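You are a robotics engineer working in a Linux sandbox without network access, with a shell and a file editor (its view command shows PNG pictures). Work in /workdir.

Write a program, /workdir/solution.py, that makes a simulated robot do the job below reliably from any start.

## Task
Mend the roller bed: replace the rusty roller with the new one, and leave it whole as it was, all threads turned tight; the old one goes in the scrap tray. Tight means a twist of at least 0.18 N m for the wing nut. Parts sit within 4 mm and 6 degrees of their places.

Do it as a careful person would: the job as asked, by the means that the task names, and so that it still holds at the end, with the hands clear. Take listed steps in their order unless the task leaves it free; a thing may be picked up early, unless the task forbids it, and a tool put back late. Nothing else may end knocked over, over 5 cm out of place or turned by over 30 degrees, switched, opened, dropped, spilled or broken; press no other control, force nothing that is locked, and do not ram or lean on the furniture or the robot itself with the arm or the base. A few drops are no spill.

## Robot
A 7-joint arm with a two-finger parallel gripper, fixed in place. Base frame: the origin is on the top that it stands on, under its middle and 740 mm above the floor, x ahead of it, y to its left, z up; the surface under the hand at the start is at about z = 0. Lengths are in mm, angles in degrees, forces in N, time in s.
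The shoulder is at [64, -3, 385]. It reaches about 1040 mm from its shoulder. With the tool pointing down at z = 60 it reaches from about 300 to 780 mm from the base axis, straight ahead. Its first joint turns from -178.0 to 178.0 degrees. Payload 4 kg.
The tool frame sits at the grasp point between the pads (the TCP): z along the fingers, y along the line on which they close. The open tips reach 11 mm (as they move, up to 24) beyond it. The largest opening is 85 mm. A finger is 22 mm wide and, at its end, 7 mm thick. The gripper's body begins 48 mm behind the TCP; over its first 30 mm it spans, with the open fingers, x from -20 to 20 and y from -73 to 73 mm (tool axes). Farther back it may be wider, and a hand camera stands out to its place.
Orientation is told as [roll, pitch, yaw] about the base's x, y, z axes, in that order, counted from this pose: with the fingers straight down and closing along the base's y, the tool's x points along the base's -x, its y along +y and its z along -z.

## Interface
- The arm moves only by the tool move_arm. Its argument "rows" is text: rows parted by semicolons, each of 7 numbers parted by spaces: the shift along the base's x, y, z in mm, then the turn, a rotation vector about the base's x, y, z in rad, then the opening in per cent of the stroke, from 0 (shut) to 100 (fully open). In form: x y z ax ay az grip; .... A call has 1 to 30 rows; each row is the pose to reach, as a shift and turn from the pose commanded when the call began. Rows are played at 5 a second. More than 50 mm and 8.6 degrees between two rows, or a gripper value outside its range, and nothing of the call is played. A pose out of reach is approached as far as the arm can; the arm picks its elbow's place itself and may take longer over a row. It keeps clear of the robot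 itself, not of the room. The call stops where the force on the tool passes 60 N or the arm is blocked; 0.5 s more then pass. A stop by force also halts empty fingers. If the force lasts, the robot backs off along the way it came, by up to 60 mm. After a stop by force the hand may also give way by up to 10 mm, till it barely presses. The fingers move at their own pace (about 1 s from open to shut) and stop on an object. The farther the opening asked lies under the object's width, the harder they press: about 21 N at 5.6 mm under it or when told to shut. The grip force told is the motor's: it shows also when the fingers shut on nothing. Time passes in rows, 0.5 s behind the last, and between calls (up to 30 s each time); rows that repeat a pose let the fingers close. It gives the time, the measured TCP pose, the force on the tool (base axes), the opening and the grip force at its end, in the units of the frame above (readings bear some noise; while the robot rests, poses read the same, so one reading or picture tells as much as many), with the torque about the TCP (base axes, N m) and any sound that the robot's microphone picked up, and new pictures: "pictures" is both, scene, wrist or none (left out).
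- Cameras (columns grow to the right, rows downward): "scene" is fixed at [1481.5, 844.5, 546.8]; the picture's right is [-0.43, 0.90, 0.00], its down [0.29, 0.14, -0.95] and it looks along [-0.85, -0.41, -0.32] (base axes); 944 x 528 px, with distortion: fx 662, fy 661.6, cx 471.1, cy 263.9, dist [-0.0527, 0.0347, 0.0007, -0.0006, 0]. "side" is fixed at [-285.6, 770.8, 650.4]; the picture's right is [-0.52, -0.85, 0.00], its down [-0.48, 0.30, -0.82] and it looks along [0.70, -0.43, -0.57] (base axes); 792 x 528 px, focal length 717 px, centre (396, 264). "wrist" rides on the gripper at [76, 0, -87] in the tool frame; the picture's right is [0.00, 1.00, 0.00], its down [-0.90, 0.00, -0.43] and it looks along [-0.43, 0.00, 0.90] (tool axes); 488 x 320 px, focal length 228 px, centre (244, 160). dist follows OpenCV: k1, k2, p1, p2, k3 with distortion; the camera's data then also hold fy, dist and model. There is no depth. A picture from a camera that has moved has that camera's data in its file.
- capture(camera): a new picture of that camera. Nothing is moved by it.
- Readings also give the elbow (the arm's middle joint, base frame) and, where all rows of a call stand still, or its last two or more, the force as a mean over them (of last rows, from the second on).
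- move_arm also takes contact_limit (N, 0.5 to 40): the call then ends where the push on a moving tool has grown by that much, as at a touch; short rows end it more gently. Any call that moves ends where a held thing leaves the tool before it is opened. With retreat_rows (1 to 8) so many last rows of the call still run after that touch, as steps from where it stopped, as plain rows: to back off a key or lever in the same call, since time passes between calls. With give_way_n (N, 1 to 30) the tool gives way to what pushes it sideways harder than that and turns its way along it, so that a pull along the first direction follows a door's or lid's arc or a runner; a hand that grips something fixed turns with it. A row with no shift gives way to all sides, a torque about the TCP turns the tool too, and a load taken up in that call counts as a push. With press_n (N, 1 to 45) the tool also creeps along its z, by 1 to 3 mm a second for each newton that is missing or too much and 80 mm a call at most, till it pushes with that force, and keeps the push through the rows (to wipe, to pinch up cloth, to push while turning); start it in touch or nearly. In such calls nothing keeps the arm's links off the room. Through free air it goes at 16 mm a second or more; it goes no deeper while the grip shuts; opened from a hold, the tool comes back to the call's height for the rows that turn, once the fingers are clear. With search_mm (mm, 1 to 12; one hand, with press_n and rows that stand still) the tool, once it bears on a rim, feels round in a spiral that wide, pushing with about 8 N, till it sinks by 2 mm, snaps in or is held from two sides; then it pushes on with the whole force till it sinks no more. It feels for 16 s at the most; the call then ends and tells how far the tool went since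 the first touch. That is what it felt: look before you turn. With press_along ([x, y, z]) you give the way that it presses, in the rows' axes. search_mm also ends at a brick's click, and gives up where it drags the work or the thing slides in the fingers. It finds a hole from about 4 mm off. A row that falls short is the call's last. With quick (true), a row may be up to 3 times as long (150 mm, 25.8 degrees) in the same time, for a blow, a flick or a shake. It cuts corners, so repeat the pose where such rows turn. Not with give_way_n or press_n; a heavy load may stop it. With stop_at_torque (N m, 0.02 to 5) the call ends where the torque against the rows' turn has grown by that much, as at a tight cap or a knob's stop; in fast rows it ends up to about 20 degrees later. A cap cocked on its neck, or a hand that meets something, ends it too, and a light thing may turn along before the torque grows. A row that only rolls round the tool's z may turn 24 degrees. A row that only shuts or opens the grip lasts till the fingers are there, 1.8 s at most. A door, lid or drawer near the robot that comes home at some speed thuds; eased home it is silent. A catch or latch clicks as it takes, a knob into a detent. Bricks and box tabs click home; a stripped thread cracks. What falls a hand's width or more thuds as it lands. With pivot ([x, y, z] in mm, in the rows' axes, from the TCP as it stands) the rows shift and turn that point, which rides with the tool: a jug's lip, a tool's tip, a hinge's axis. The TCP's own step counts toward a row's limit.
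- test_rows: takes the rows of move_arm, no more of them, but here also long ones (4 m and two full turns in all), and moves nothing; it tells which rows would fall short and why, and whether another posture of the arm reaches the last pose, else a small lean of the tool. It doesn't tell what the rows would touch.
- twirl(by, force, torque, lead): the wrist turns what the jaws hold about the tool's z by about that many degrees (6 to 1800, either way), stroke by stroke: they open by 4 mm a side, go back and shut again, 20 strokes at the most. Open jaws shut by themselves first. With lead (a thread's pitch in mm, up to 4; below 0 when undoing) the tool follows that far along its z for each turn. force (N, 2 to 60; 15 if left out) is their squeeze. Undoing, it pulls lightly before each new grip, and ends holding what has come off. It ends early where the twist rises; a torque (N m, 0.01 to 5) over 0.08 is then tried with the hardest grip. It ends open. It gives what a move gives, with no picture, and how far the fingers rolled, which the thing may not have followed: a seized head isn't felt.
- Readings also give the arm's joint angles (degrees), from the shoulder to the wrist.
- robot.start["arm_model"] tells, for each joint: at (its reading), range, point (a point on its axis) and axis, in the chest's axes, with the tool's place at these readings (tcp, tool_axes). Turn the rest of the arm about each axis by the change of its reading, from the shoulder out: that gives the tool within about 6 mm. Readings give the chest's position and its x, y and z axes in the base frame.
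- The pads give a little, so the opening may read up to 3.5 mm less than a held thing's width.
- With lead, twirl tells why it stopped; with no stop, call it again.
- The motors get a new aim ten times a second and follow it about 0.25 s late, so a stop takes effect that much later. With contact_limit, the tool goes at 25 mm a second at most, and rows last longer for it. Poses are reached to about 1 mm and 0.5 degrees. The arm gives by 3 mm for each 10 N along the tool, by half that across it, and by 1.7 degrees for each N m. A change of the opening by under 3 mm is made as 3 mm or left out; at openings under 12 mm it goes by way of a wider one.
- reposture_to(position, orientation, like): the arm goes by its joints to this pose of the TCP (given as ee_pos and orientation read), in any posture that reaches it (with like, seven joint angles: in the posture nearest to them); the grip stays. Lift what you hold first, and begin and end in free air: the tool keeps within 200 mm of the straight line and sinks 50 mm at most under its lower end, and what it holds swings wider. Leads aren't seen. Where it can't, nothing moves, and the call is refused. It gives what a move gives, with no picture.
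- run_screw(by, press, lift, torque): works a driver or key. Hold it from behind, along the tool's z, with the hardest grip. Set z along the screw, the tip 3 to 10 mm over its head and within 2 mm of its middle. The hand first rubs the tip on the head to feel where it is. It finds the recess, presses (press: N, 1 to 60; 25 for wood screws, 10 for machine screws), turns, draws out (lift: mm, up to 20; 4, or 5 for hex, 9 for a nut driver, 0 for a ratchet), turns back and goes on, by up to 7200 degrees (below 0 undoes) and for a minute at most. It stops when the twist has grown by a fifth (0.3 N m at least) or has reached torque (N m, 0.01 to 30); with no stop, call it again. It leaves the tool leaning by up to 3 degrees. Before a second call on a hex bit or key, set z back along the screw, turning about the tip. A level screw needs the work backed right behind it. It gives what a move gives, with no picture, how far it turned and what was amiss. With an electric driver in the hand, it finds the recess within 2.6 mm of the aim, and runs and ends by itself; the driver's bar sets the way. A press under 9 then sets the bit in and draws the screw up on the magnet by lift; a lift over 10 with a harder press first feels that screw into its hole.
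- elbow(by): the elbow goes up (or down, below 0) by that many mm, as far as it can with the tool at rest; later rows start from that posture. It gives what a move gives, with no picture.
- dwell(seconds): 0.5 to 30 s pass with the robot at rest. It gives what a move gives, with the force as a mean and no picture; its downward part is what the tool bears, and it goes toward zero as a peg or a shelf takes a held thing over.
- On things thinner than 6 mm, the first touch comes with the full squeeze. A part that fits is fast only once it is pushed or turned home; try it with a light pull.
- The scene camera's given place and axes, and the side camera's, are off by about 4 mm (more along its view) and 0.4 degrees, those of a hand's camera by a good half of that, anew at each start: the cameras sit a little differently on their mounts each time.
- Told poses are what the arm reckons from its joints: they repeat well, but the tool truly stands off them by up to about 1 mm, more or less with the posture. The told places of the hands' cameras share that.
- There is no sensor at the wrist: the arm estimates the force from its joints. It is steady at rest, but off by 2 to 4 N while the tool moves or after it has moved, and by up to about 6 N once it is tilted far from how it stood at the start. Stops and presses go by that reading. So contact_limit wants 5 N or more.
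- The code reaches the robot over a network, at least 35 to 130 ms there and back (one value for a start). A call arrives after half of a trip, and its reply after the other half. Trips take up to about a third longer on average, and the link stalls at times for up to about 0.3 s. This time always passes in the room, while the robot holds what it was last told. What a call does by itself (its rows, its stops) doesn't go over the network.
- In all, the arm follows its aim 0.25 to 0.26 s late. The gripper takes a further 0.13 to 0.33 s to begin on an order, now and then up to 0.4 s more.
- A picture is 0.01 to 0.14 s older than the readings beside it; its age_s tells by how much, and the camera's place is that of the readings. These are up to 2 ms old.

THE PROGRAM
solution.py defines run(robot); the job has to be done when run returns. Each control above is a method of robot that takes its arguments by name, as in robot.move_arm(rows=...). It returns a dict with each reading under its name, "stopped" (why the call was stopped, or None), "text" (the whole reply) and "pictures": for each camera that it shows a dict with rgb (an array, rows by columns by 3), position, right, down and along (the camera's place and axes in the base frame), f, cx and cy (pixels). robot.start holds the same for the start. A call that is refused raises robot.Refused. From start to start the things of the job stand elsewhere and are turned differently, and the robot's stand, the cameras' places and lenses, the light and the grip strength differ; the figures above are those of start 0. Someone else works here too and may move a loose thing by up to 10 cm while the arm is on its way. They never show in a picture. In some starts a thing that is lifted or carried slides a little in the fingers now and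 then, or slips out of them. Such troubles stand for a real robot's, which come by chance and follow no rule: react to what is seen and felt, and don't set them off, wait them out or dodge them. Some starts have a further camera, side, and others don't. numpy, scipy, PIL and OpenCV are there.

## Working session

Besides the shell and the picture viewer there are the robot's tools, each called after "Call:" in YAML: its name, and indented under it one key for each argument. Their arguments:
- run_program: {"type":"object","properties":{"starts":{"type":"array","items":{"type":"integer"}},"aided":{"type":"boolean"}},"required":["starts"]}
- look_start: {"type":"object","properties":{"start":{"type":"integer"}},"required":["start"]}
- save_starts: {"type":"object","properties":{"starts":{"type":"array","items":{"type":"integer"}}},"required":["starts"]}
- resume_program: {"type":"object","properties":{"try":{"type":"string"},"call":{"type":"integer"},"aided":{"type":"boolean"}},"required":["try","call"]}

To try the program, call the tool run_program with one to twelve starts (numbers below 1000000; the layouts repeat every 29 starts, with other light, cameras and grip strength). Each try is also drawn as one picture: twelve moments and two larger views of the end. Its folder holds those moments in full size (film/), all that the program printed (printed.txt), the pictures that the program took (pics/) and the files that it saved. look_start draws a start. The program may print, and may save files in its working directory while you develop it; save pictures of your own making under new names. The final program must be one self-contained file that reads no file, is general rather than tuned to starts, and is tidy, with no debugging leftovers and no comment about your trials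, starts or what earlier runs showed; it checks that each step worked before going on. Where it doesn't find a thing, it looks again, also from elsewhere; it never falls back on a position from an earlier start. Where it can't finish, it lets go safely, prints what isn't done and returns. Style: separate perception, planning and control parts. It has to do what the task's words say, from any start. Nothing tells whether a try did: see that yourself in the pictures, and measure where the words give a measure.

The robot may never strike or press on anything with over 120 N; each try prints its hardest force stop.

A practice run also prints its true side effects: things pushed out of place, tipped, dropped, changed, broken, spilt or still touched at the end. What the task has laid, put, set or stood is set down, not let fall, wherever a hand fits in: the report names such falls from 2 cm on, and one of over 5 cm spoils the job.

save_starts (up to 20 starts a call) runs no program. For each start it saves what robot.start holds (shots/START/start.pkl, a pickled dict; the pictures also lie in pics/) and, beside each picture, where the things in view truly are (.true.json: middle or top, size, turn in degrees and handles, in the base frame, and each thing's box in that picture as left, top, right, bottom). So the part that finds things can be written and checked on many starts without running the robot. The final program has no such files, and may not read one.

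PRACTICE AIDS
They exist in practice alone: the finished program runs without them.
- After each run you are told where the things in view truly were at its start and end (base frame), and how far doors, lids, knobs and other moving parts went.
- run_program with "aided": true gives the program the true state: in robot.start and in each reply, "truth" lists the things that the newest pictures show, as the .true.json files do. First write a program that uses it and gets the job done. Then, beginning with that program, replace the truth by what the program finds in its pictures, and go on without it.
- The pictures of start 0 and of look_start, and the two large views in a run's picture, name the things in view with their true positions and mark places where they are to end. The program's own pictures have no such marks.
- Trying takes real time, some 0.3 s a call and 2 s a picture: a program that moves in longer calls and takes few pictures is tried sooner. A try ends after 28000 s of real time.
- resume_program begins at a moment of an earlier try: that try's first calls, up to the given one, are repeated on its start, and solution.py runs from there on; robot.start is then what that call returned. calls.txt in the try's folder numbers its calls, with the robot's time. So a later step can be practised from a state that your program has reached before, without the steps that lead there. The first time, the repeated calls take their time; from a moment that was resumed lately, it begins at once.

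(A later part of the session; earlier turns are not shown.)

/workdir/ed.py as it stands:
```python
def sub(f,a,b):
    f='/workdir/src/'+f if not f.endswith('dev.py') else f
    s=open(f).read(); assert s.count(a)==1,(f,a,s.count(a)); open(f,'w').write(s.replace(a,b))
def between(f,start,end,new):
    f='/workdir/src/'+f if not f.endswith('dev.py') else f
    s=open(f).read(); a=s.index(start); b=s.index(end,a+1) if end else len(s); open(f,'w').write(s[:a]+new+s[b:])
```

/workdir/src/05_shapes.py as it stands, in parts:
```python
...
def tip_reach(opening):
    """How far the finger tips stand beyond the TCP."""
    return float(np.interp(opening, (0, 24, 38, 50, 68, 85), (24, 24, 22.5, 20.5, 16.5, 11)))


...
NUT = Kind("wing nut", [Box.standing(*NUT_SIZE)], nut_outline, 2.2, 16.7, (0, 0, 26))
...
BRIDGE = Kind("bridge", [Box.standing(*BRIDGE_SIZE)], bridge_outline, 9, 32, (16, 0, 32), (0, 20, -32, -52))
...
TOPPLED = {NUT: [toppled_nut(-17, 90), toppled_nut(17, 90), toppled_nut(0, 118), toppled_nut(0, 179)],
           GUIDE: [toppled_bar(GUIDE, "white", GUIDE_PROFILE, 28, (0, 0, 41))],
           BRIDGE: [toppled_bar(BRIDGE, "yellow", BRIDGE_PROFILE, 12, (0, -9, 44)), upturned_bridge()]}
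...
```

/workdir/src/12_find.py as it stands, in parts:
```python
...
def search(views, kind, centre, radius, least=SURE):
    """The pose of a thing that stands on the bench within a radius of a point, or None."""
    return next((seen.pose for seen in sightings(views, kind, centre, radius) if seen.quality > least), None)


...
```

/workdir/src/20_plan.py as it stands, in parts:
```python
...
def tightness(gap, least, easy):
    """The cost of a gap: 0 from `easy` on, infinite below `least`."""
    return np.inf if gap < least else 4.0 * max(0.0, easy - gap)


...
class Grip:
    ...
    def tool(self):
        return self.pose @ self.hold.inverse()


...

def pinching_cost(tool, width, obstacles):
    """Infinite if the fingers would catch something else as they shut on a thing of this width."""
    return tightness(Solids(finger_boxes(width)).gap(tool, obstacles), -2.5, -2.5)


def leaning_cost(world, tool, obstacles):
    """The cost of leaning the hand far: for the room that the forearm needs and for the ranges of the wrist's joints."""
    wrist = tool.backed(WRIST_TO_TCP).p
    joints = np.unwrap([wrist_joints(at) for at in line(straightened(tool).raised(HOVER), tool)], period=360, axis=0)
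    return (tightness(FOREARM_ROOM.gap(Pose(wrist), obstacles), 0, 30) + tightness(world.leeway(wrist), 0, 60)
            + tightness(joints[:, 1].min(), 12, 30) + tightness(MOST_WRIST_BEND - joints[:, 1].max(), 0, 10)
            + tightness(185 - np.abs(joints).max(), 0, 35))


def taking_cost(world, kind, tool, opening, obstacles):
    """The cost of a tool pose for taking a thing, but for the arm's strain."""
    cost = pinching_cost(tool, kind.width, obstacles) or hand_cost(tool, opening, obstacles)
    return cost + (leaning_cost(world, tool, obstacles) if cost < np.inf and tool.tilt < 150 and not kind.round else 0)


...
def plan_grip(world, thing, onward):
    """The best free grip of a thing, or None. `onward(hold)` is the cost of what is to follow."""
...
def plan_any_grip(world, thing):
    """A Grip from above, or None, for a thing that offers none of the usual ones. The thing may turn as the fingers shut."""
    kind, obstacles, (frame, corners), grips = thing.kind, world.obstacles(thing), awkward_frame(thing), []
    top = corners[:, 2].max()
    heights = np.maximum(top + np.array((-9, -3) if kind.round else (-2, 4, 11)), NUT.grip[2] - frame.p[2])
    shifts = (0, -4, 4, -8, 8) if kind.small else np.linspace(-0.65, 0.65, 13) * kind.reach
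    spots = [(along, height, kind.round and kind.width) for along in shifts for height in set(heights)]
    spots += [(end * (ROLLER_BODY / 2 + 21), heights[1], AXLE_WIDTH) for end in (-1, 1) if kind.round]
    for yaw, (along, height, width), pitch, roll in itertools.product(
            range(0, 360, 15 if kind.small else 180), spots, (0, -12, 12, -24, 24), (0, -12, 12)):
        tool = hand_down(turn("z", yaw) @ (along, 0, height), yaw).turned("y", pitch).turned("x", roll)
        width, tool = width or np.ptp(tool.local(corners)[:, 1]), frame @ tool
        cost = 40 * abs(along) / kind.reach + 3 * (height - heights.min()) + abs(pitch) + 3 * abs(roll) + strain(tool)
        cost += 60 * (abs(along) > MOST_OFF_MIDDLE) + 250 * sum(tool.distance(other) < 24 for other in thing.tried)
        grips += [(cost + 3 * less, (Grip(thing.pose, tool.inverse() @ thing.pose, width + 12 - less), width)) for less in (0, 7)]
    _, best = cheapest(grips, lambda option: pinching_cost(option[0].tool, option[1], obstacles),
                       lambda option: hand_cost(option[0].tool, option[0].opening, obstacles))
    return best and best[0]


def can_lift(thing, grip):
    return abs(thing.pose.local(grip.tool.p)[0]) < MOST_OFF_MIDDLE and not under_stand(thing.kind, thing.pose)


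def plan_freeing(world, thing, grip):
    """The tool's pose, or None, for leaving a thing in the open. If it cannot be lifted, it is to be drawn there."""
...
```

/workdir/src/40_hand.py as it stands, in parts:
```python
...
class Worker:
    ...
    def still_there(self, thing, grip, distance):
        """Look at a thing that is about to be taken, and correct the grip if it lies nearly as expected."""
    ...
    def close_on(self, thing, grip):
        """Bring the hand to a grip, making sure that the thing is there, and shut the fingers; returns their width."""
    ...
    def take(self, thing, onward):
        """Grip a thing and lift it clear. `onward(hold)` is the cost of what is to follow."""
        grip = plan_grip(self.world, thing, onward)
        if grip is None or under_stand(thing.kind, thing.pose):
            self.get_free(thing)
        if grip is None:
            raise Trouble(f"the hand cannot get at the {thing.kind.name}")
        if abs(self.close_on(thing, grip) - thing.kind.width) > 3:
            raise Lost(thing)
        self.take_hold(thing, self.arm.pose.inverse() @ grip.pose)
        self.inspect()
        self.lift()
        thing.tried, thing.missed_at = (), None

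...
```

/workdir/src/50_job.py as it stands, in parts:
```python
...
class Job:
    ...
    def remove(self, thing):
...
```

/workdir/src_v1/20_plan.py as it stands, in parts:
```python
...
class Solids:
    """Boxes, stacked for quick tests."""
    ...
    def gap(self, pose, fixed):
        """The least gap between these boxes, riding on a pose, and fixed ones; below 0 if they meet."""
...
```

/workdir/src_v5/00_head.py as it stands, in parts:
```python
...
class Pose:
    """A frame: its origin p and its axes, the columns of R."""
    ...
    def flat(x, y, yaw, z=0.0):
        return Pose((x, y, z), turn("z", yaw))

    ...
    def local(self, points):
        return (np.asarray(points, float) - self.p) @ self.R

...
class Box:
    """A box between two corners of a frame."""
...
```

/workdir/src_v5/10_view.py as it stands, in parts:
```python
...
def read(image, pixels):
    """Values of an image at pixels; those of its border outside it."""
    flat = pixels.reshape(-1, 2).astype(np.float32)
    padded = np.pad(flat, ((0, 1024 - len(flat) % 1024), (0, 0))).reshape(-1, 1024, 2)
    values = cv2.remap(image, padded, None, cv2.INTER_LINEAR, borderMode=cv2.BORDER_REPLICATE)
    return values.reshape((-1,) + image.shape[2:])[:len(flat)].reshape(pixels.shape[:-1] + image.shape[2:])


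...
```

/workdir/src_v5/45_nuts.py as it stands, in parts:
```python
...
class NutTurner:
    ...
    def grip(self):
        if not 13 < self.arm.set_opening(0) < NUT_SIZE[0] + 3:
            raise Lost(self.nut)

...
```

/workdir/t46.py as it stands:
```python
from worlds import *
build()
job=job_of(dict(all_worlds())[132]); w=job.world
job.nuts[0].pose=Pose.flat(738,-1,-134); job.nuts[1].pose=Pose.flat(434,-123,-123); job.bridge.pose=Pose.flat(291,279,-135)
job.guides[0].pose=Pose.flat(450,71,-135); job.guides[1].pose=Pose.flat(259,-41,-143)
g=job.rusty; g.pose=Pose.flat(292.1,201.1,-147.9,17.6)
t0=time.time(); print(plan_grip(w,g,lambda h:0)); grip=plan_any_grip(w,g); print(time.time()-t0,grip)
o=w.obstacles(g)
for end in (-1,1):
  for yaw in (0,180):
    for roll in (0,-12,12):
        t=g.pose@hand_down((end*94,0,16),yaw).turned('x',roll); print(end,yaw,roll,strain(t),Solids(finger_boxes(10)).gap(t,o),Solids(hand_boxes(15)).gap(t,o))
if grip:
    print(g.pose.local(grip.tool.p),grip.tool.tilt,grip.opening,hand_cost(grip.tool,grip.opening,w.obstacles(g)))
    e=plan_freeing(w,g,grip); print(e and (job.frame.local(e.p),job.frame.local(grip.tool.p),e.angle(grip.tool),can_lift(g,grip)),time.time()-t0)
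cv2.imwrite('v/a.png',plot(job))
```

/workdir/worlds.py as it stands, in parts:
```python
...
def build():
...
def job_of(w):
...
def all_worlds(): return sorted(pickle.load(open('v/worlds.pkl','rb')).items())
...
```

View /workdir/v/a.png

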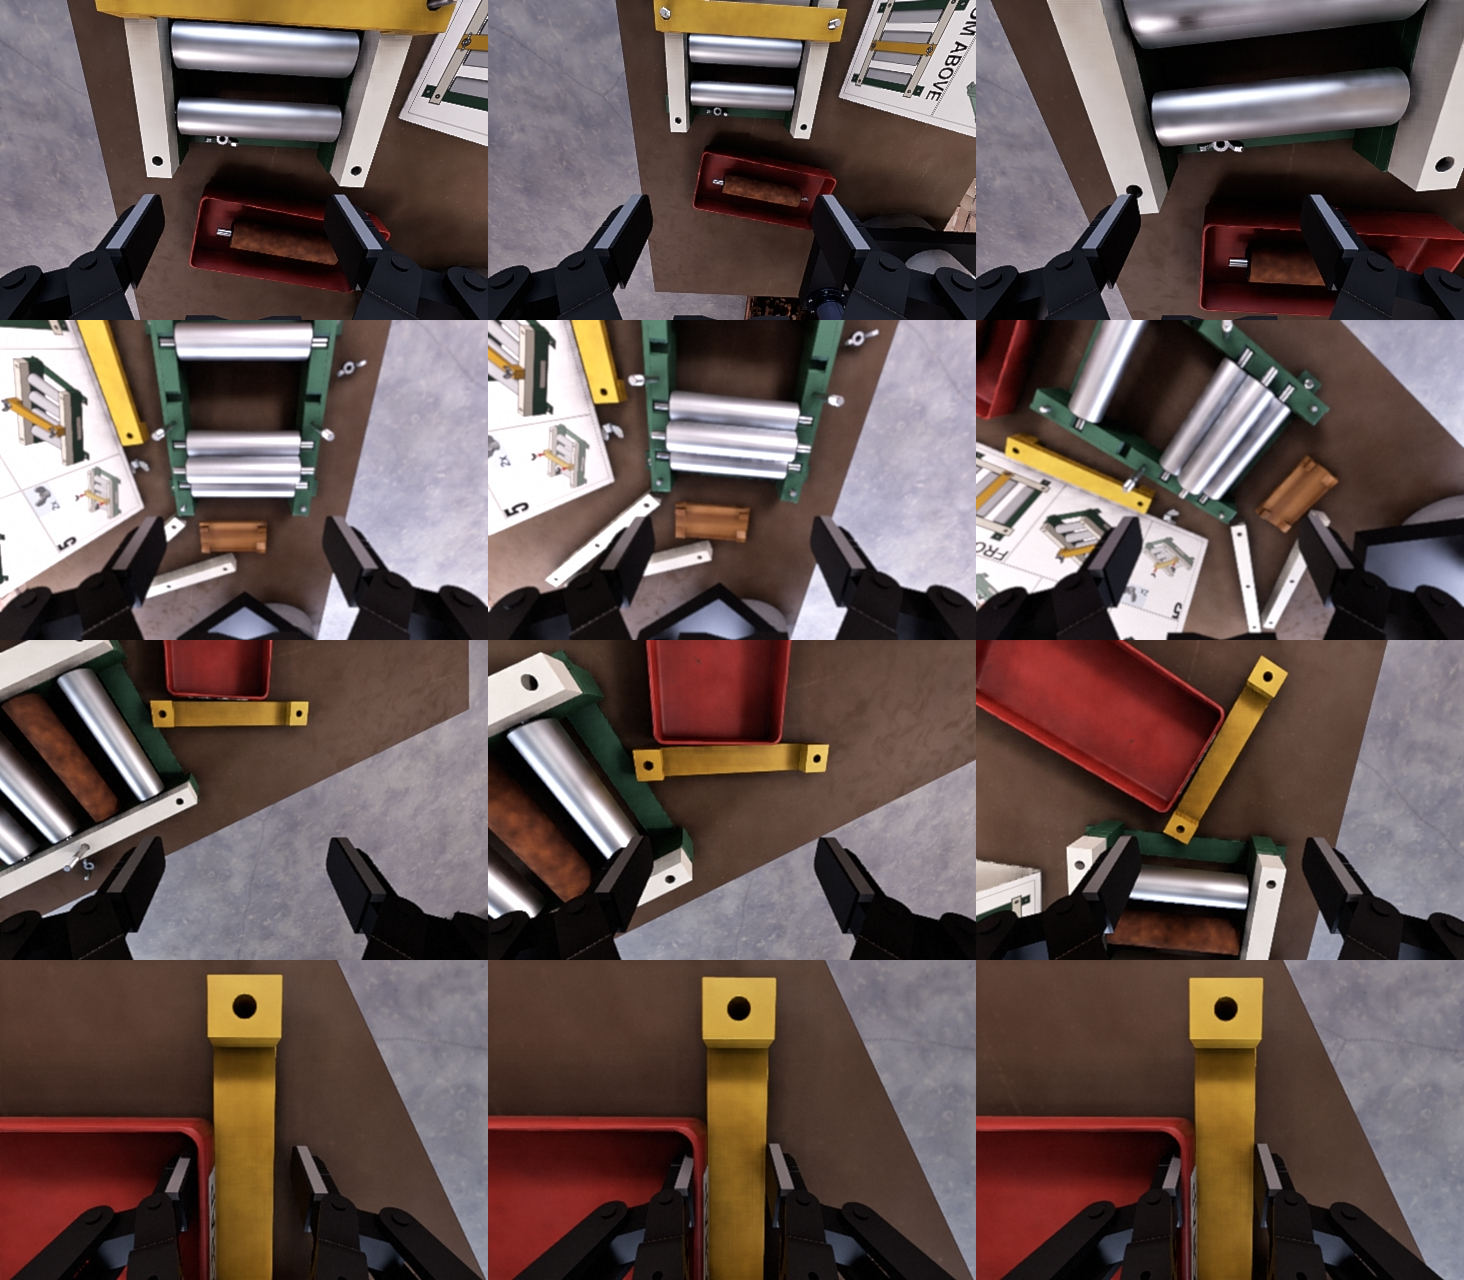

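```bash
cd /workdir && cat > t55.py <<'E'
import glob,re,collections,numpy as np
D=collections.defaultdict(list)
for f in sorted(glob.glob('runs/0[45]*/log.txt')):
    try: A={int(l.split()[0][1:]):float(re.search(r' w ([\d.]+)',l)[1]) for l in open(f.replace('log.txt','all.txt'))}
    except Exception: continue
    s=open(f).read()
    for m in re.finditer(r'(stand_up [a-z ]+#\d+\n)?\s*> take ([a-z ]+) #\d+\n(?:\s*still_there.*\n|\s*#.*\n)+\s*inspect #(\d+)',s):
        D[m[2],bool(m[1])].append(A[int(m[3])])
for k,v in D.items(): print(k,len(v),sorted(collections.Counter(np.round(np.array(v)*2)/2).items()).__repr__().replace('np.float64',''))
E
python3 t55.py
```

```text
('bridge', False) 137 [((31.5), 108), ((32.0), 27), ((32.5), 2)]
('side guide', False) 220 [((24.0), 220)]
('rusty roller', False) 65 [((37.5), 51), ((38.0), 13), ((40.5), 1)]
('new roller', False) 56 [((37.5), 51), ((38.0), 5)]
('wing nut', False) 102 [((15.5), 11), ((16.0), 2), ((16.5), 31), ((17.0), 58)]
('side guide', True) 6 [((28.0), 6)]
('wing nut', True) 10 [((39.0), 1), ((40.0), 9)]
('bridge', True) 60 [((12.0), 27), ((32.0), 30), ((35.0), 3)]
```

```bash
cd /workdir && PYTHONPATH=. python3 - <<'E'
from ed import *
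between('20_plan.py','def pinching_cost(','def leaning_cost(','''def pinching_cost(tool, width, opening, obstacles):
    """Infinite if the fingers would catch something else as they shut on a thing. A stud may run through its middle."""
    tip = tip_reach(width)
    swept = [Box((-11, side * 6, tip - 38), (11, side * opening / 2, tip)) for side in (-1, 1)]
    return tightness(Solids(swept).gap(tool, obstacles), -2.5, -2.5)


''')
sub('20_plan.py','pinching_cost(tool, kind.width, obstacles)','pinching_cost(tool, kind.width, opening, obstacles)')
sub('20_plan.py','pinching_cost(option[0].tool, option[1], obstacles)','pinching_cost(option[0].tool, option[1], option[0].opening, obstacles)')
sub('20_plan.py','(-9, -3) if kind.round','(-9, -3, 3, 6) if kind.round')
sub('40_hand.py','if abs(self.close_on(thing, grip) - thing.kind.width) > 3:','if not -3 < self.close_on(thing, grip) - thing.kind.width < 1.8:')
E
cat > t56.py <<'E'
from worlds import *
build(); W=dict(all_worlds())
def show(job,g):
    w=job.world; t0=time.time(); a=plan_grip(w,g,lambda h:0); grip=plan_any_grip(w,g); e=grip and plan_freeing(w,g,grip)
    print('usual',a and (g.pose.local(a.tool.p),round(a.tool.tilt)),'any',grip and (g.pose.local(grip.tool.p),round(grip.tool.tilt),grip.opening,can_lift(g,grip)),'end',e and (job.frame.local(e.p),job.frame.local(grip.tool.p)),round(time.time()-t0,1))
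job=job_of(W[150]); w=job.world
job.nuts[0].pose=Pose.flat(493,382,159); job.nuts[1].pose=Pose.flat(155,507,-27); job.bridge.pose=Pose.flat(259,618,52)
job.guides[0].pose=Pose.flat(-21,391,0); job.guides[1].pose=Pose.flat(-21,303,-22); job.rusty.pose=Pose.flat(500,650,134,23)
job.new.pose=Pose.flat(294.7,392.5,135.9,64.7); show(job,job.new)
job=job_of(W[146]); job.nuts[0].pose=Pose.flat(396,285,104); job.nuts[1].pose=Pose.flat(196,518,-56)
job.bridge.kind=TOPPLED[BRIDGE][1]; job.bridge.pose=Pose.flat(535.8,589.2,21.2,0.6); show(job,job.bridge)
job=job_of(W[144]); job.rusty.pose=Pose.flat(165,325,80,23); job.new.pose=job.new.seat; job.nuts[0].pose=Pose.flat(523,523,-91); job.nuts[1].pose=Pose.flat(319,419,83,6); show(job,job.nuts[1])
for s in (135,137,140,142):
    job=job_of(W[s])
    for g in [job.new,job.bridge]+job.guides+[job.rusty]:
        if g is job.bridge: job.world.things=[t for t in job.world.things if t.kind is not NUT]
        a=plan_grip(job.world,g,lambda h:0); print(g.kind.name,a and (g.pose.local(a.tool.p),round(a.tool.tilt),a.opening),end='; ')
        if g is not job.new: job.world.things.remove(g)
    print()
E
python3 t56.py; tail -9 runs/053_start144/log.txt | head -2; python3 t51.py 2>&1| sed -n 7,8p; python3 t46.py | tail -2
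```

```text
usual None any (array([ 0., -0., 25.]), 180, 50, True) end (array([-264.,  279.,   44.]), array([-64.,   0.,  90.])) 1.1
usual None any (array([71., -0., 34.]), 156, np.float64(44.000000000000085), np.False_) end None 1.8
usual None any None end None 1.4
new roller (array([ 4.,  5., 14.]), 162, 52); bridge (array([16., -0., 32.]), 180, 50); side guide (array([ 0.,  0., 30.]), 180, 42); side guide (array([ 0.,  0., 30.]), 180, 42); rusty roller (array([ 4.,  0., 10.]), 180, 52); 
new roller (array([28.,  1., 10.]), 177, 52); bridge (array([-16.,  -0.,  32.]), 180, 50); side guide (array([ 0.,  0., 30.]), 180, 42); side guide (array([ 0.,  0., 30.]), 180, 42); rusty roller (array([-4.,  0., 10.]), 180, 52); 
new roller (array([16.,  1., 15.]), 177, 48); bridge (array([16.,  0., 32.]), 180, 50); side guide (array([ 0.,  0., 30.]), 180, 42); side guide (array([ 0.,  0., 30.]), 180, 42); rusty roller (array([ 4.,  0., 10.]), 180, 52); 
new roller (array([ 4.,  0., 10.]), 180, 52); bridge (array([16., -0., 32.]), 180, 50); side guide (array([ 0.,  0., 30.]), 180, 42); side guide (array([ 0.,  0., 30.]), 180, 42); rusty roller (array([ 4.,  0., 10.]), 180, 52); 
  > put_on  #1047
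    > bring  #1047
[65. -0. 10.] 180.0 50 5.616431405335398
(array([ 328., -135.,   29.]), array([309., -89.,  28.]), 7.340370729662187e-16, np.False_) 2.1548707485198975
[99.  0. 16.] 167.99999999999997 15.0 4.193376097785581
(array([395.,  38.,  35.]), array([408., 129.,  34.]), 10.00000000000001, np.False_) 1.510667085647583
```

```bash
cd /workdir && ls && cat build.sh && wc -l src/*.py
```

```text
base.py
build.sh
dev.py
dev_break.py
dev_data.py
dev_drop.py
dev_flip.py
dev_survey.py
dev_topple.py
dev_toss.py
drop.sh
e1.py
ed.py
flip.sh
lib.py
logs.py
mont.py
pics
runs
shots
solution.py
src
src_v1
src_v2
src_v3
src_v4
src_v5
start0
t1.py
t10.py
t11.py
t12.py
t13.py
t14.py
t15.py
t16.py
t17.py
t18.py
t19.py
t2.py
t20.py
t21.py
t22.py
t23.py
t24.py
t25.py
t26.py
t27.py
t28.py
t29.py
t3.py
t30.py
t31.py
t32.py
t33.py
t34.py
t35.py
t36.py
t37.py
t38.py
t39.py
t4.py
t40.py
t41.py
t42.py
t43.py
t43b.py
t44.py
t45.py
t46.py
t47.py
t48.py
t49.py
t5.py
t50.py
t51.py
t52.py
t53.py
t54.py
t55.py
t56.py
t6.py
t7.py
t8.py
t9.py
topple.sh
toss.sh
unused.py
util.py
v
worlds.py
wp.py
#!/bin/bash
cd /workdir; if [ "$1" = dev ]; then cat src/*.py dev.py > solution.py; else cat src/*.py > solution.py; fi
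python3 -m pyflakes solution.py 2>/dev/null; python3 -c "import ast;ast.parse(open('solution.py').read())"; wc -l solution.py
   191 src/00_head.py
   298 src/05_shapes.py
   114 src/10_view.py
   104 src/11_fit.py
   213 src/12_find.py
   581 src/20_plan.py
   136 src/30_control.py
   312 src/40_hand.py
   159 src/45_nuts.py
   242 src/50_job.py
  2350 total
```

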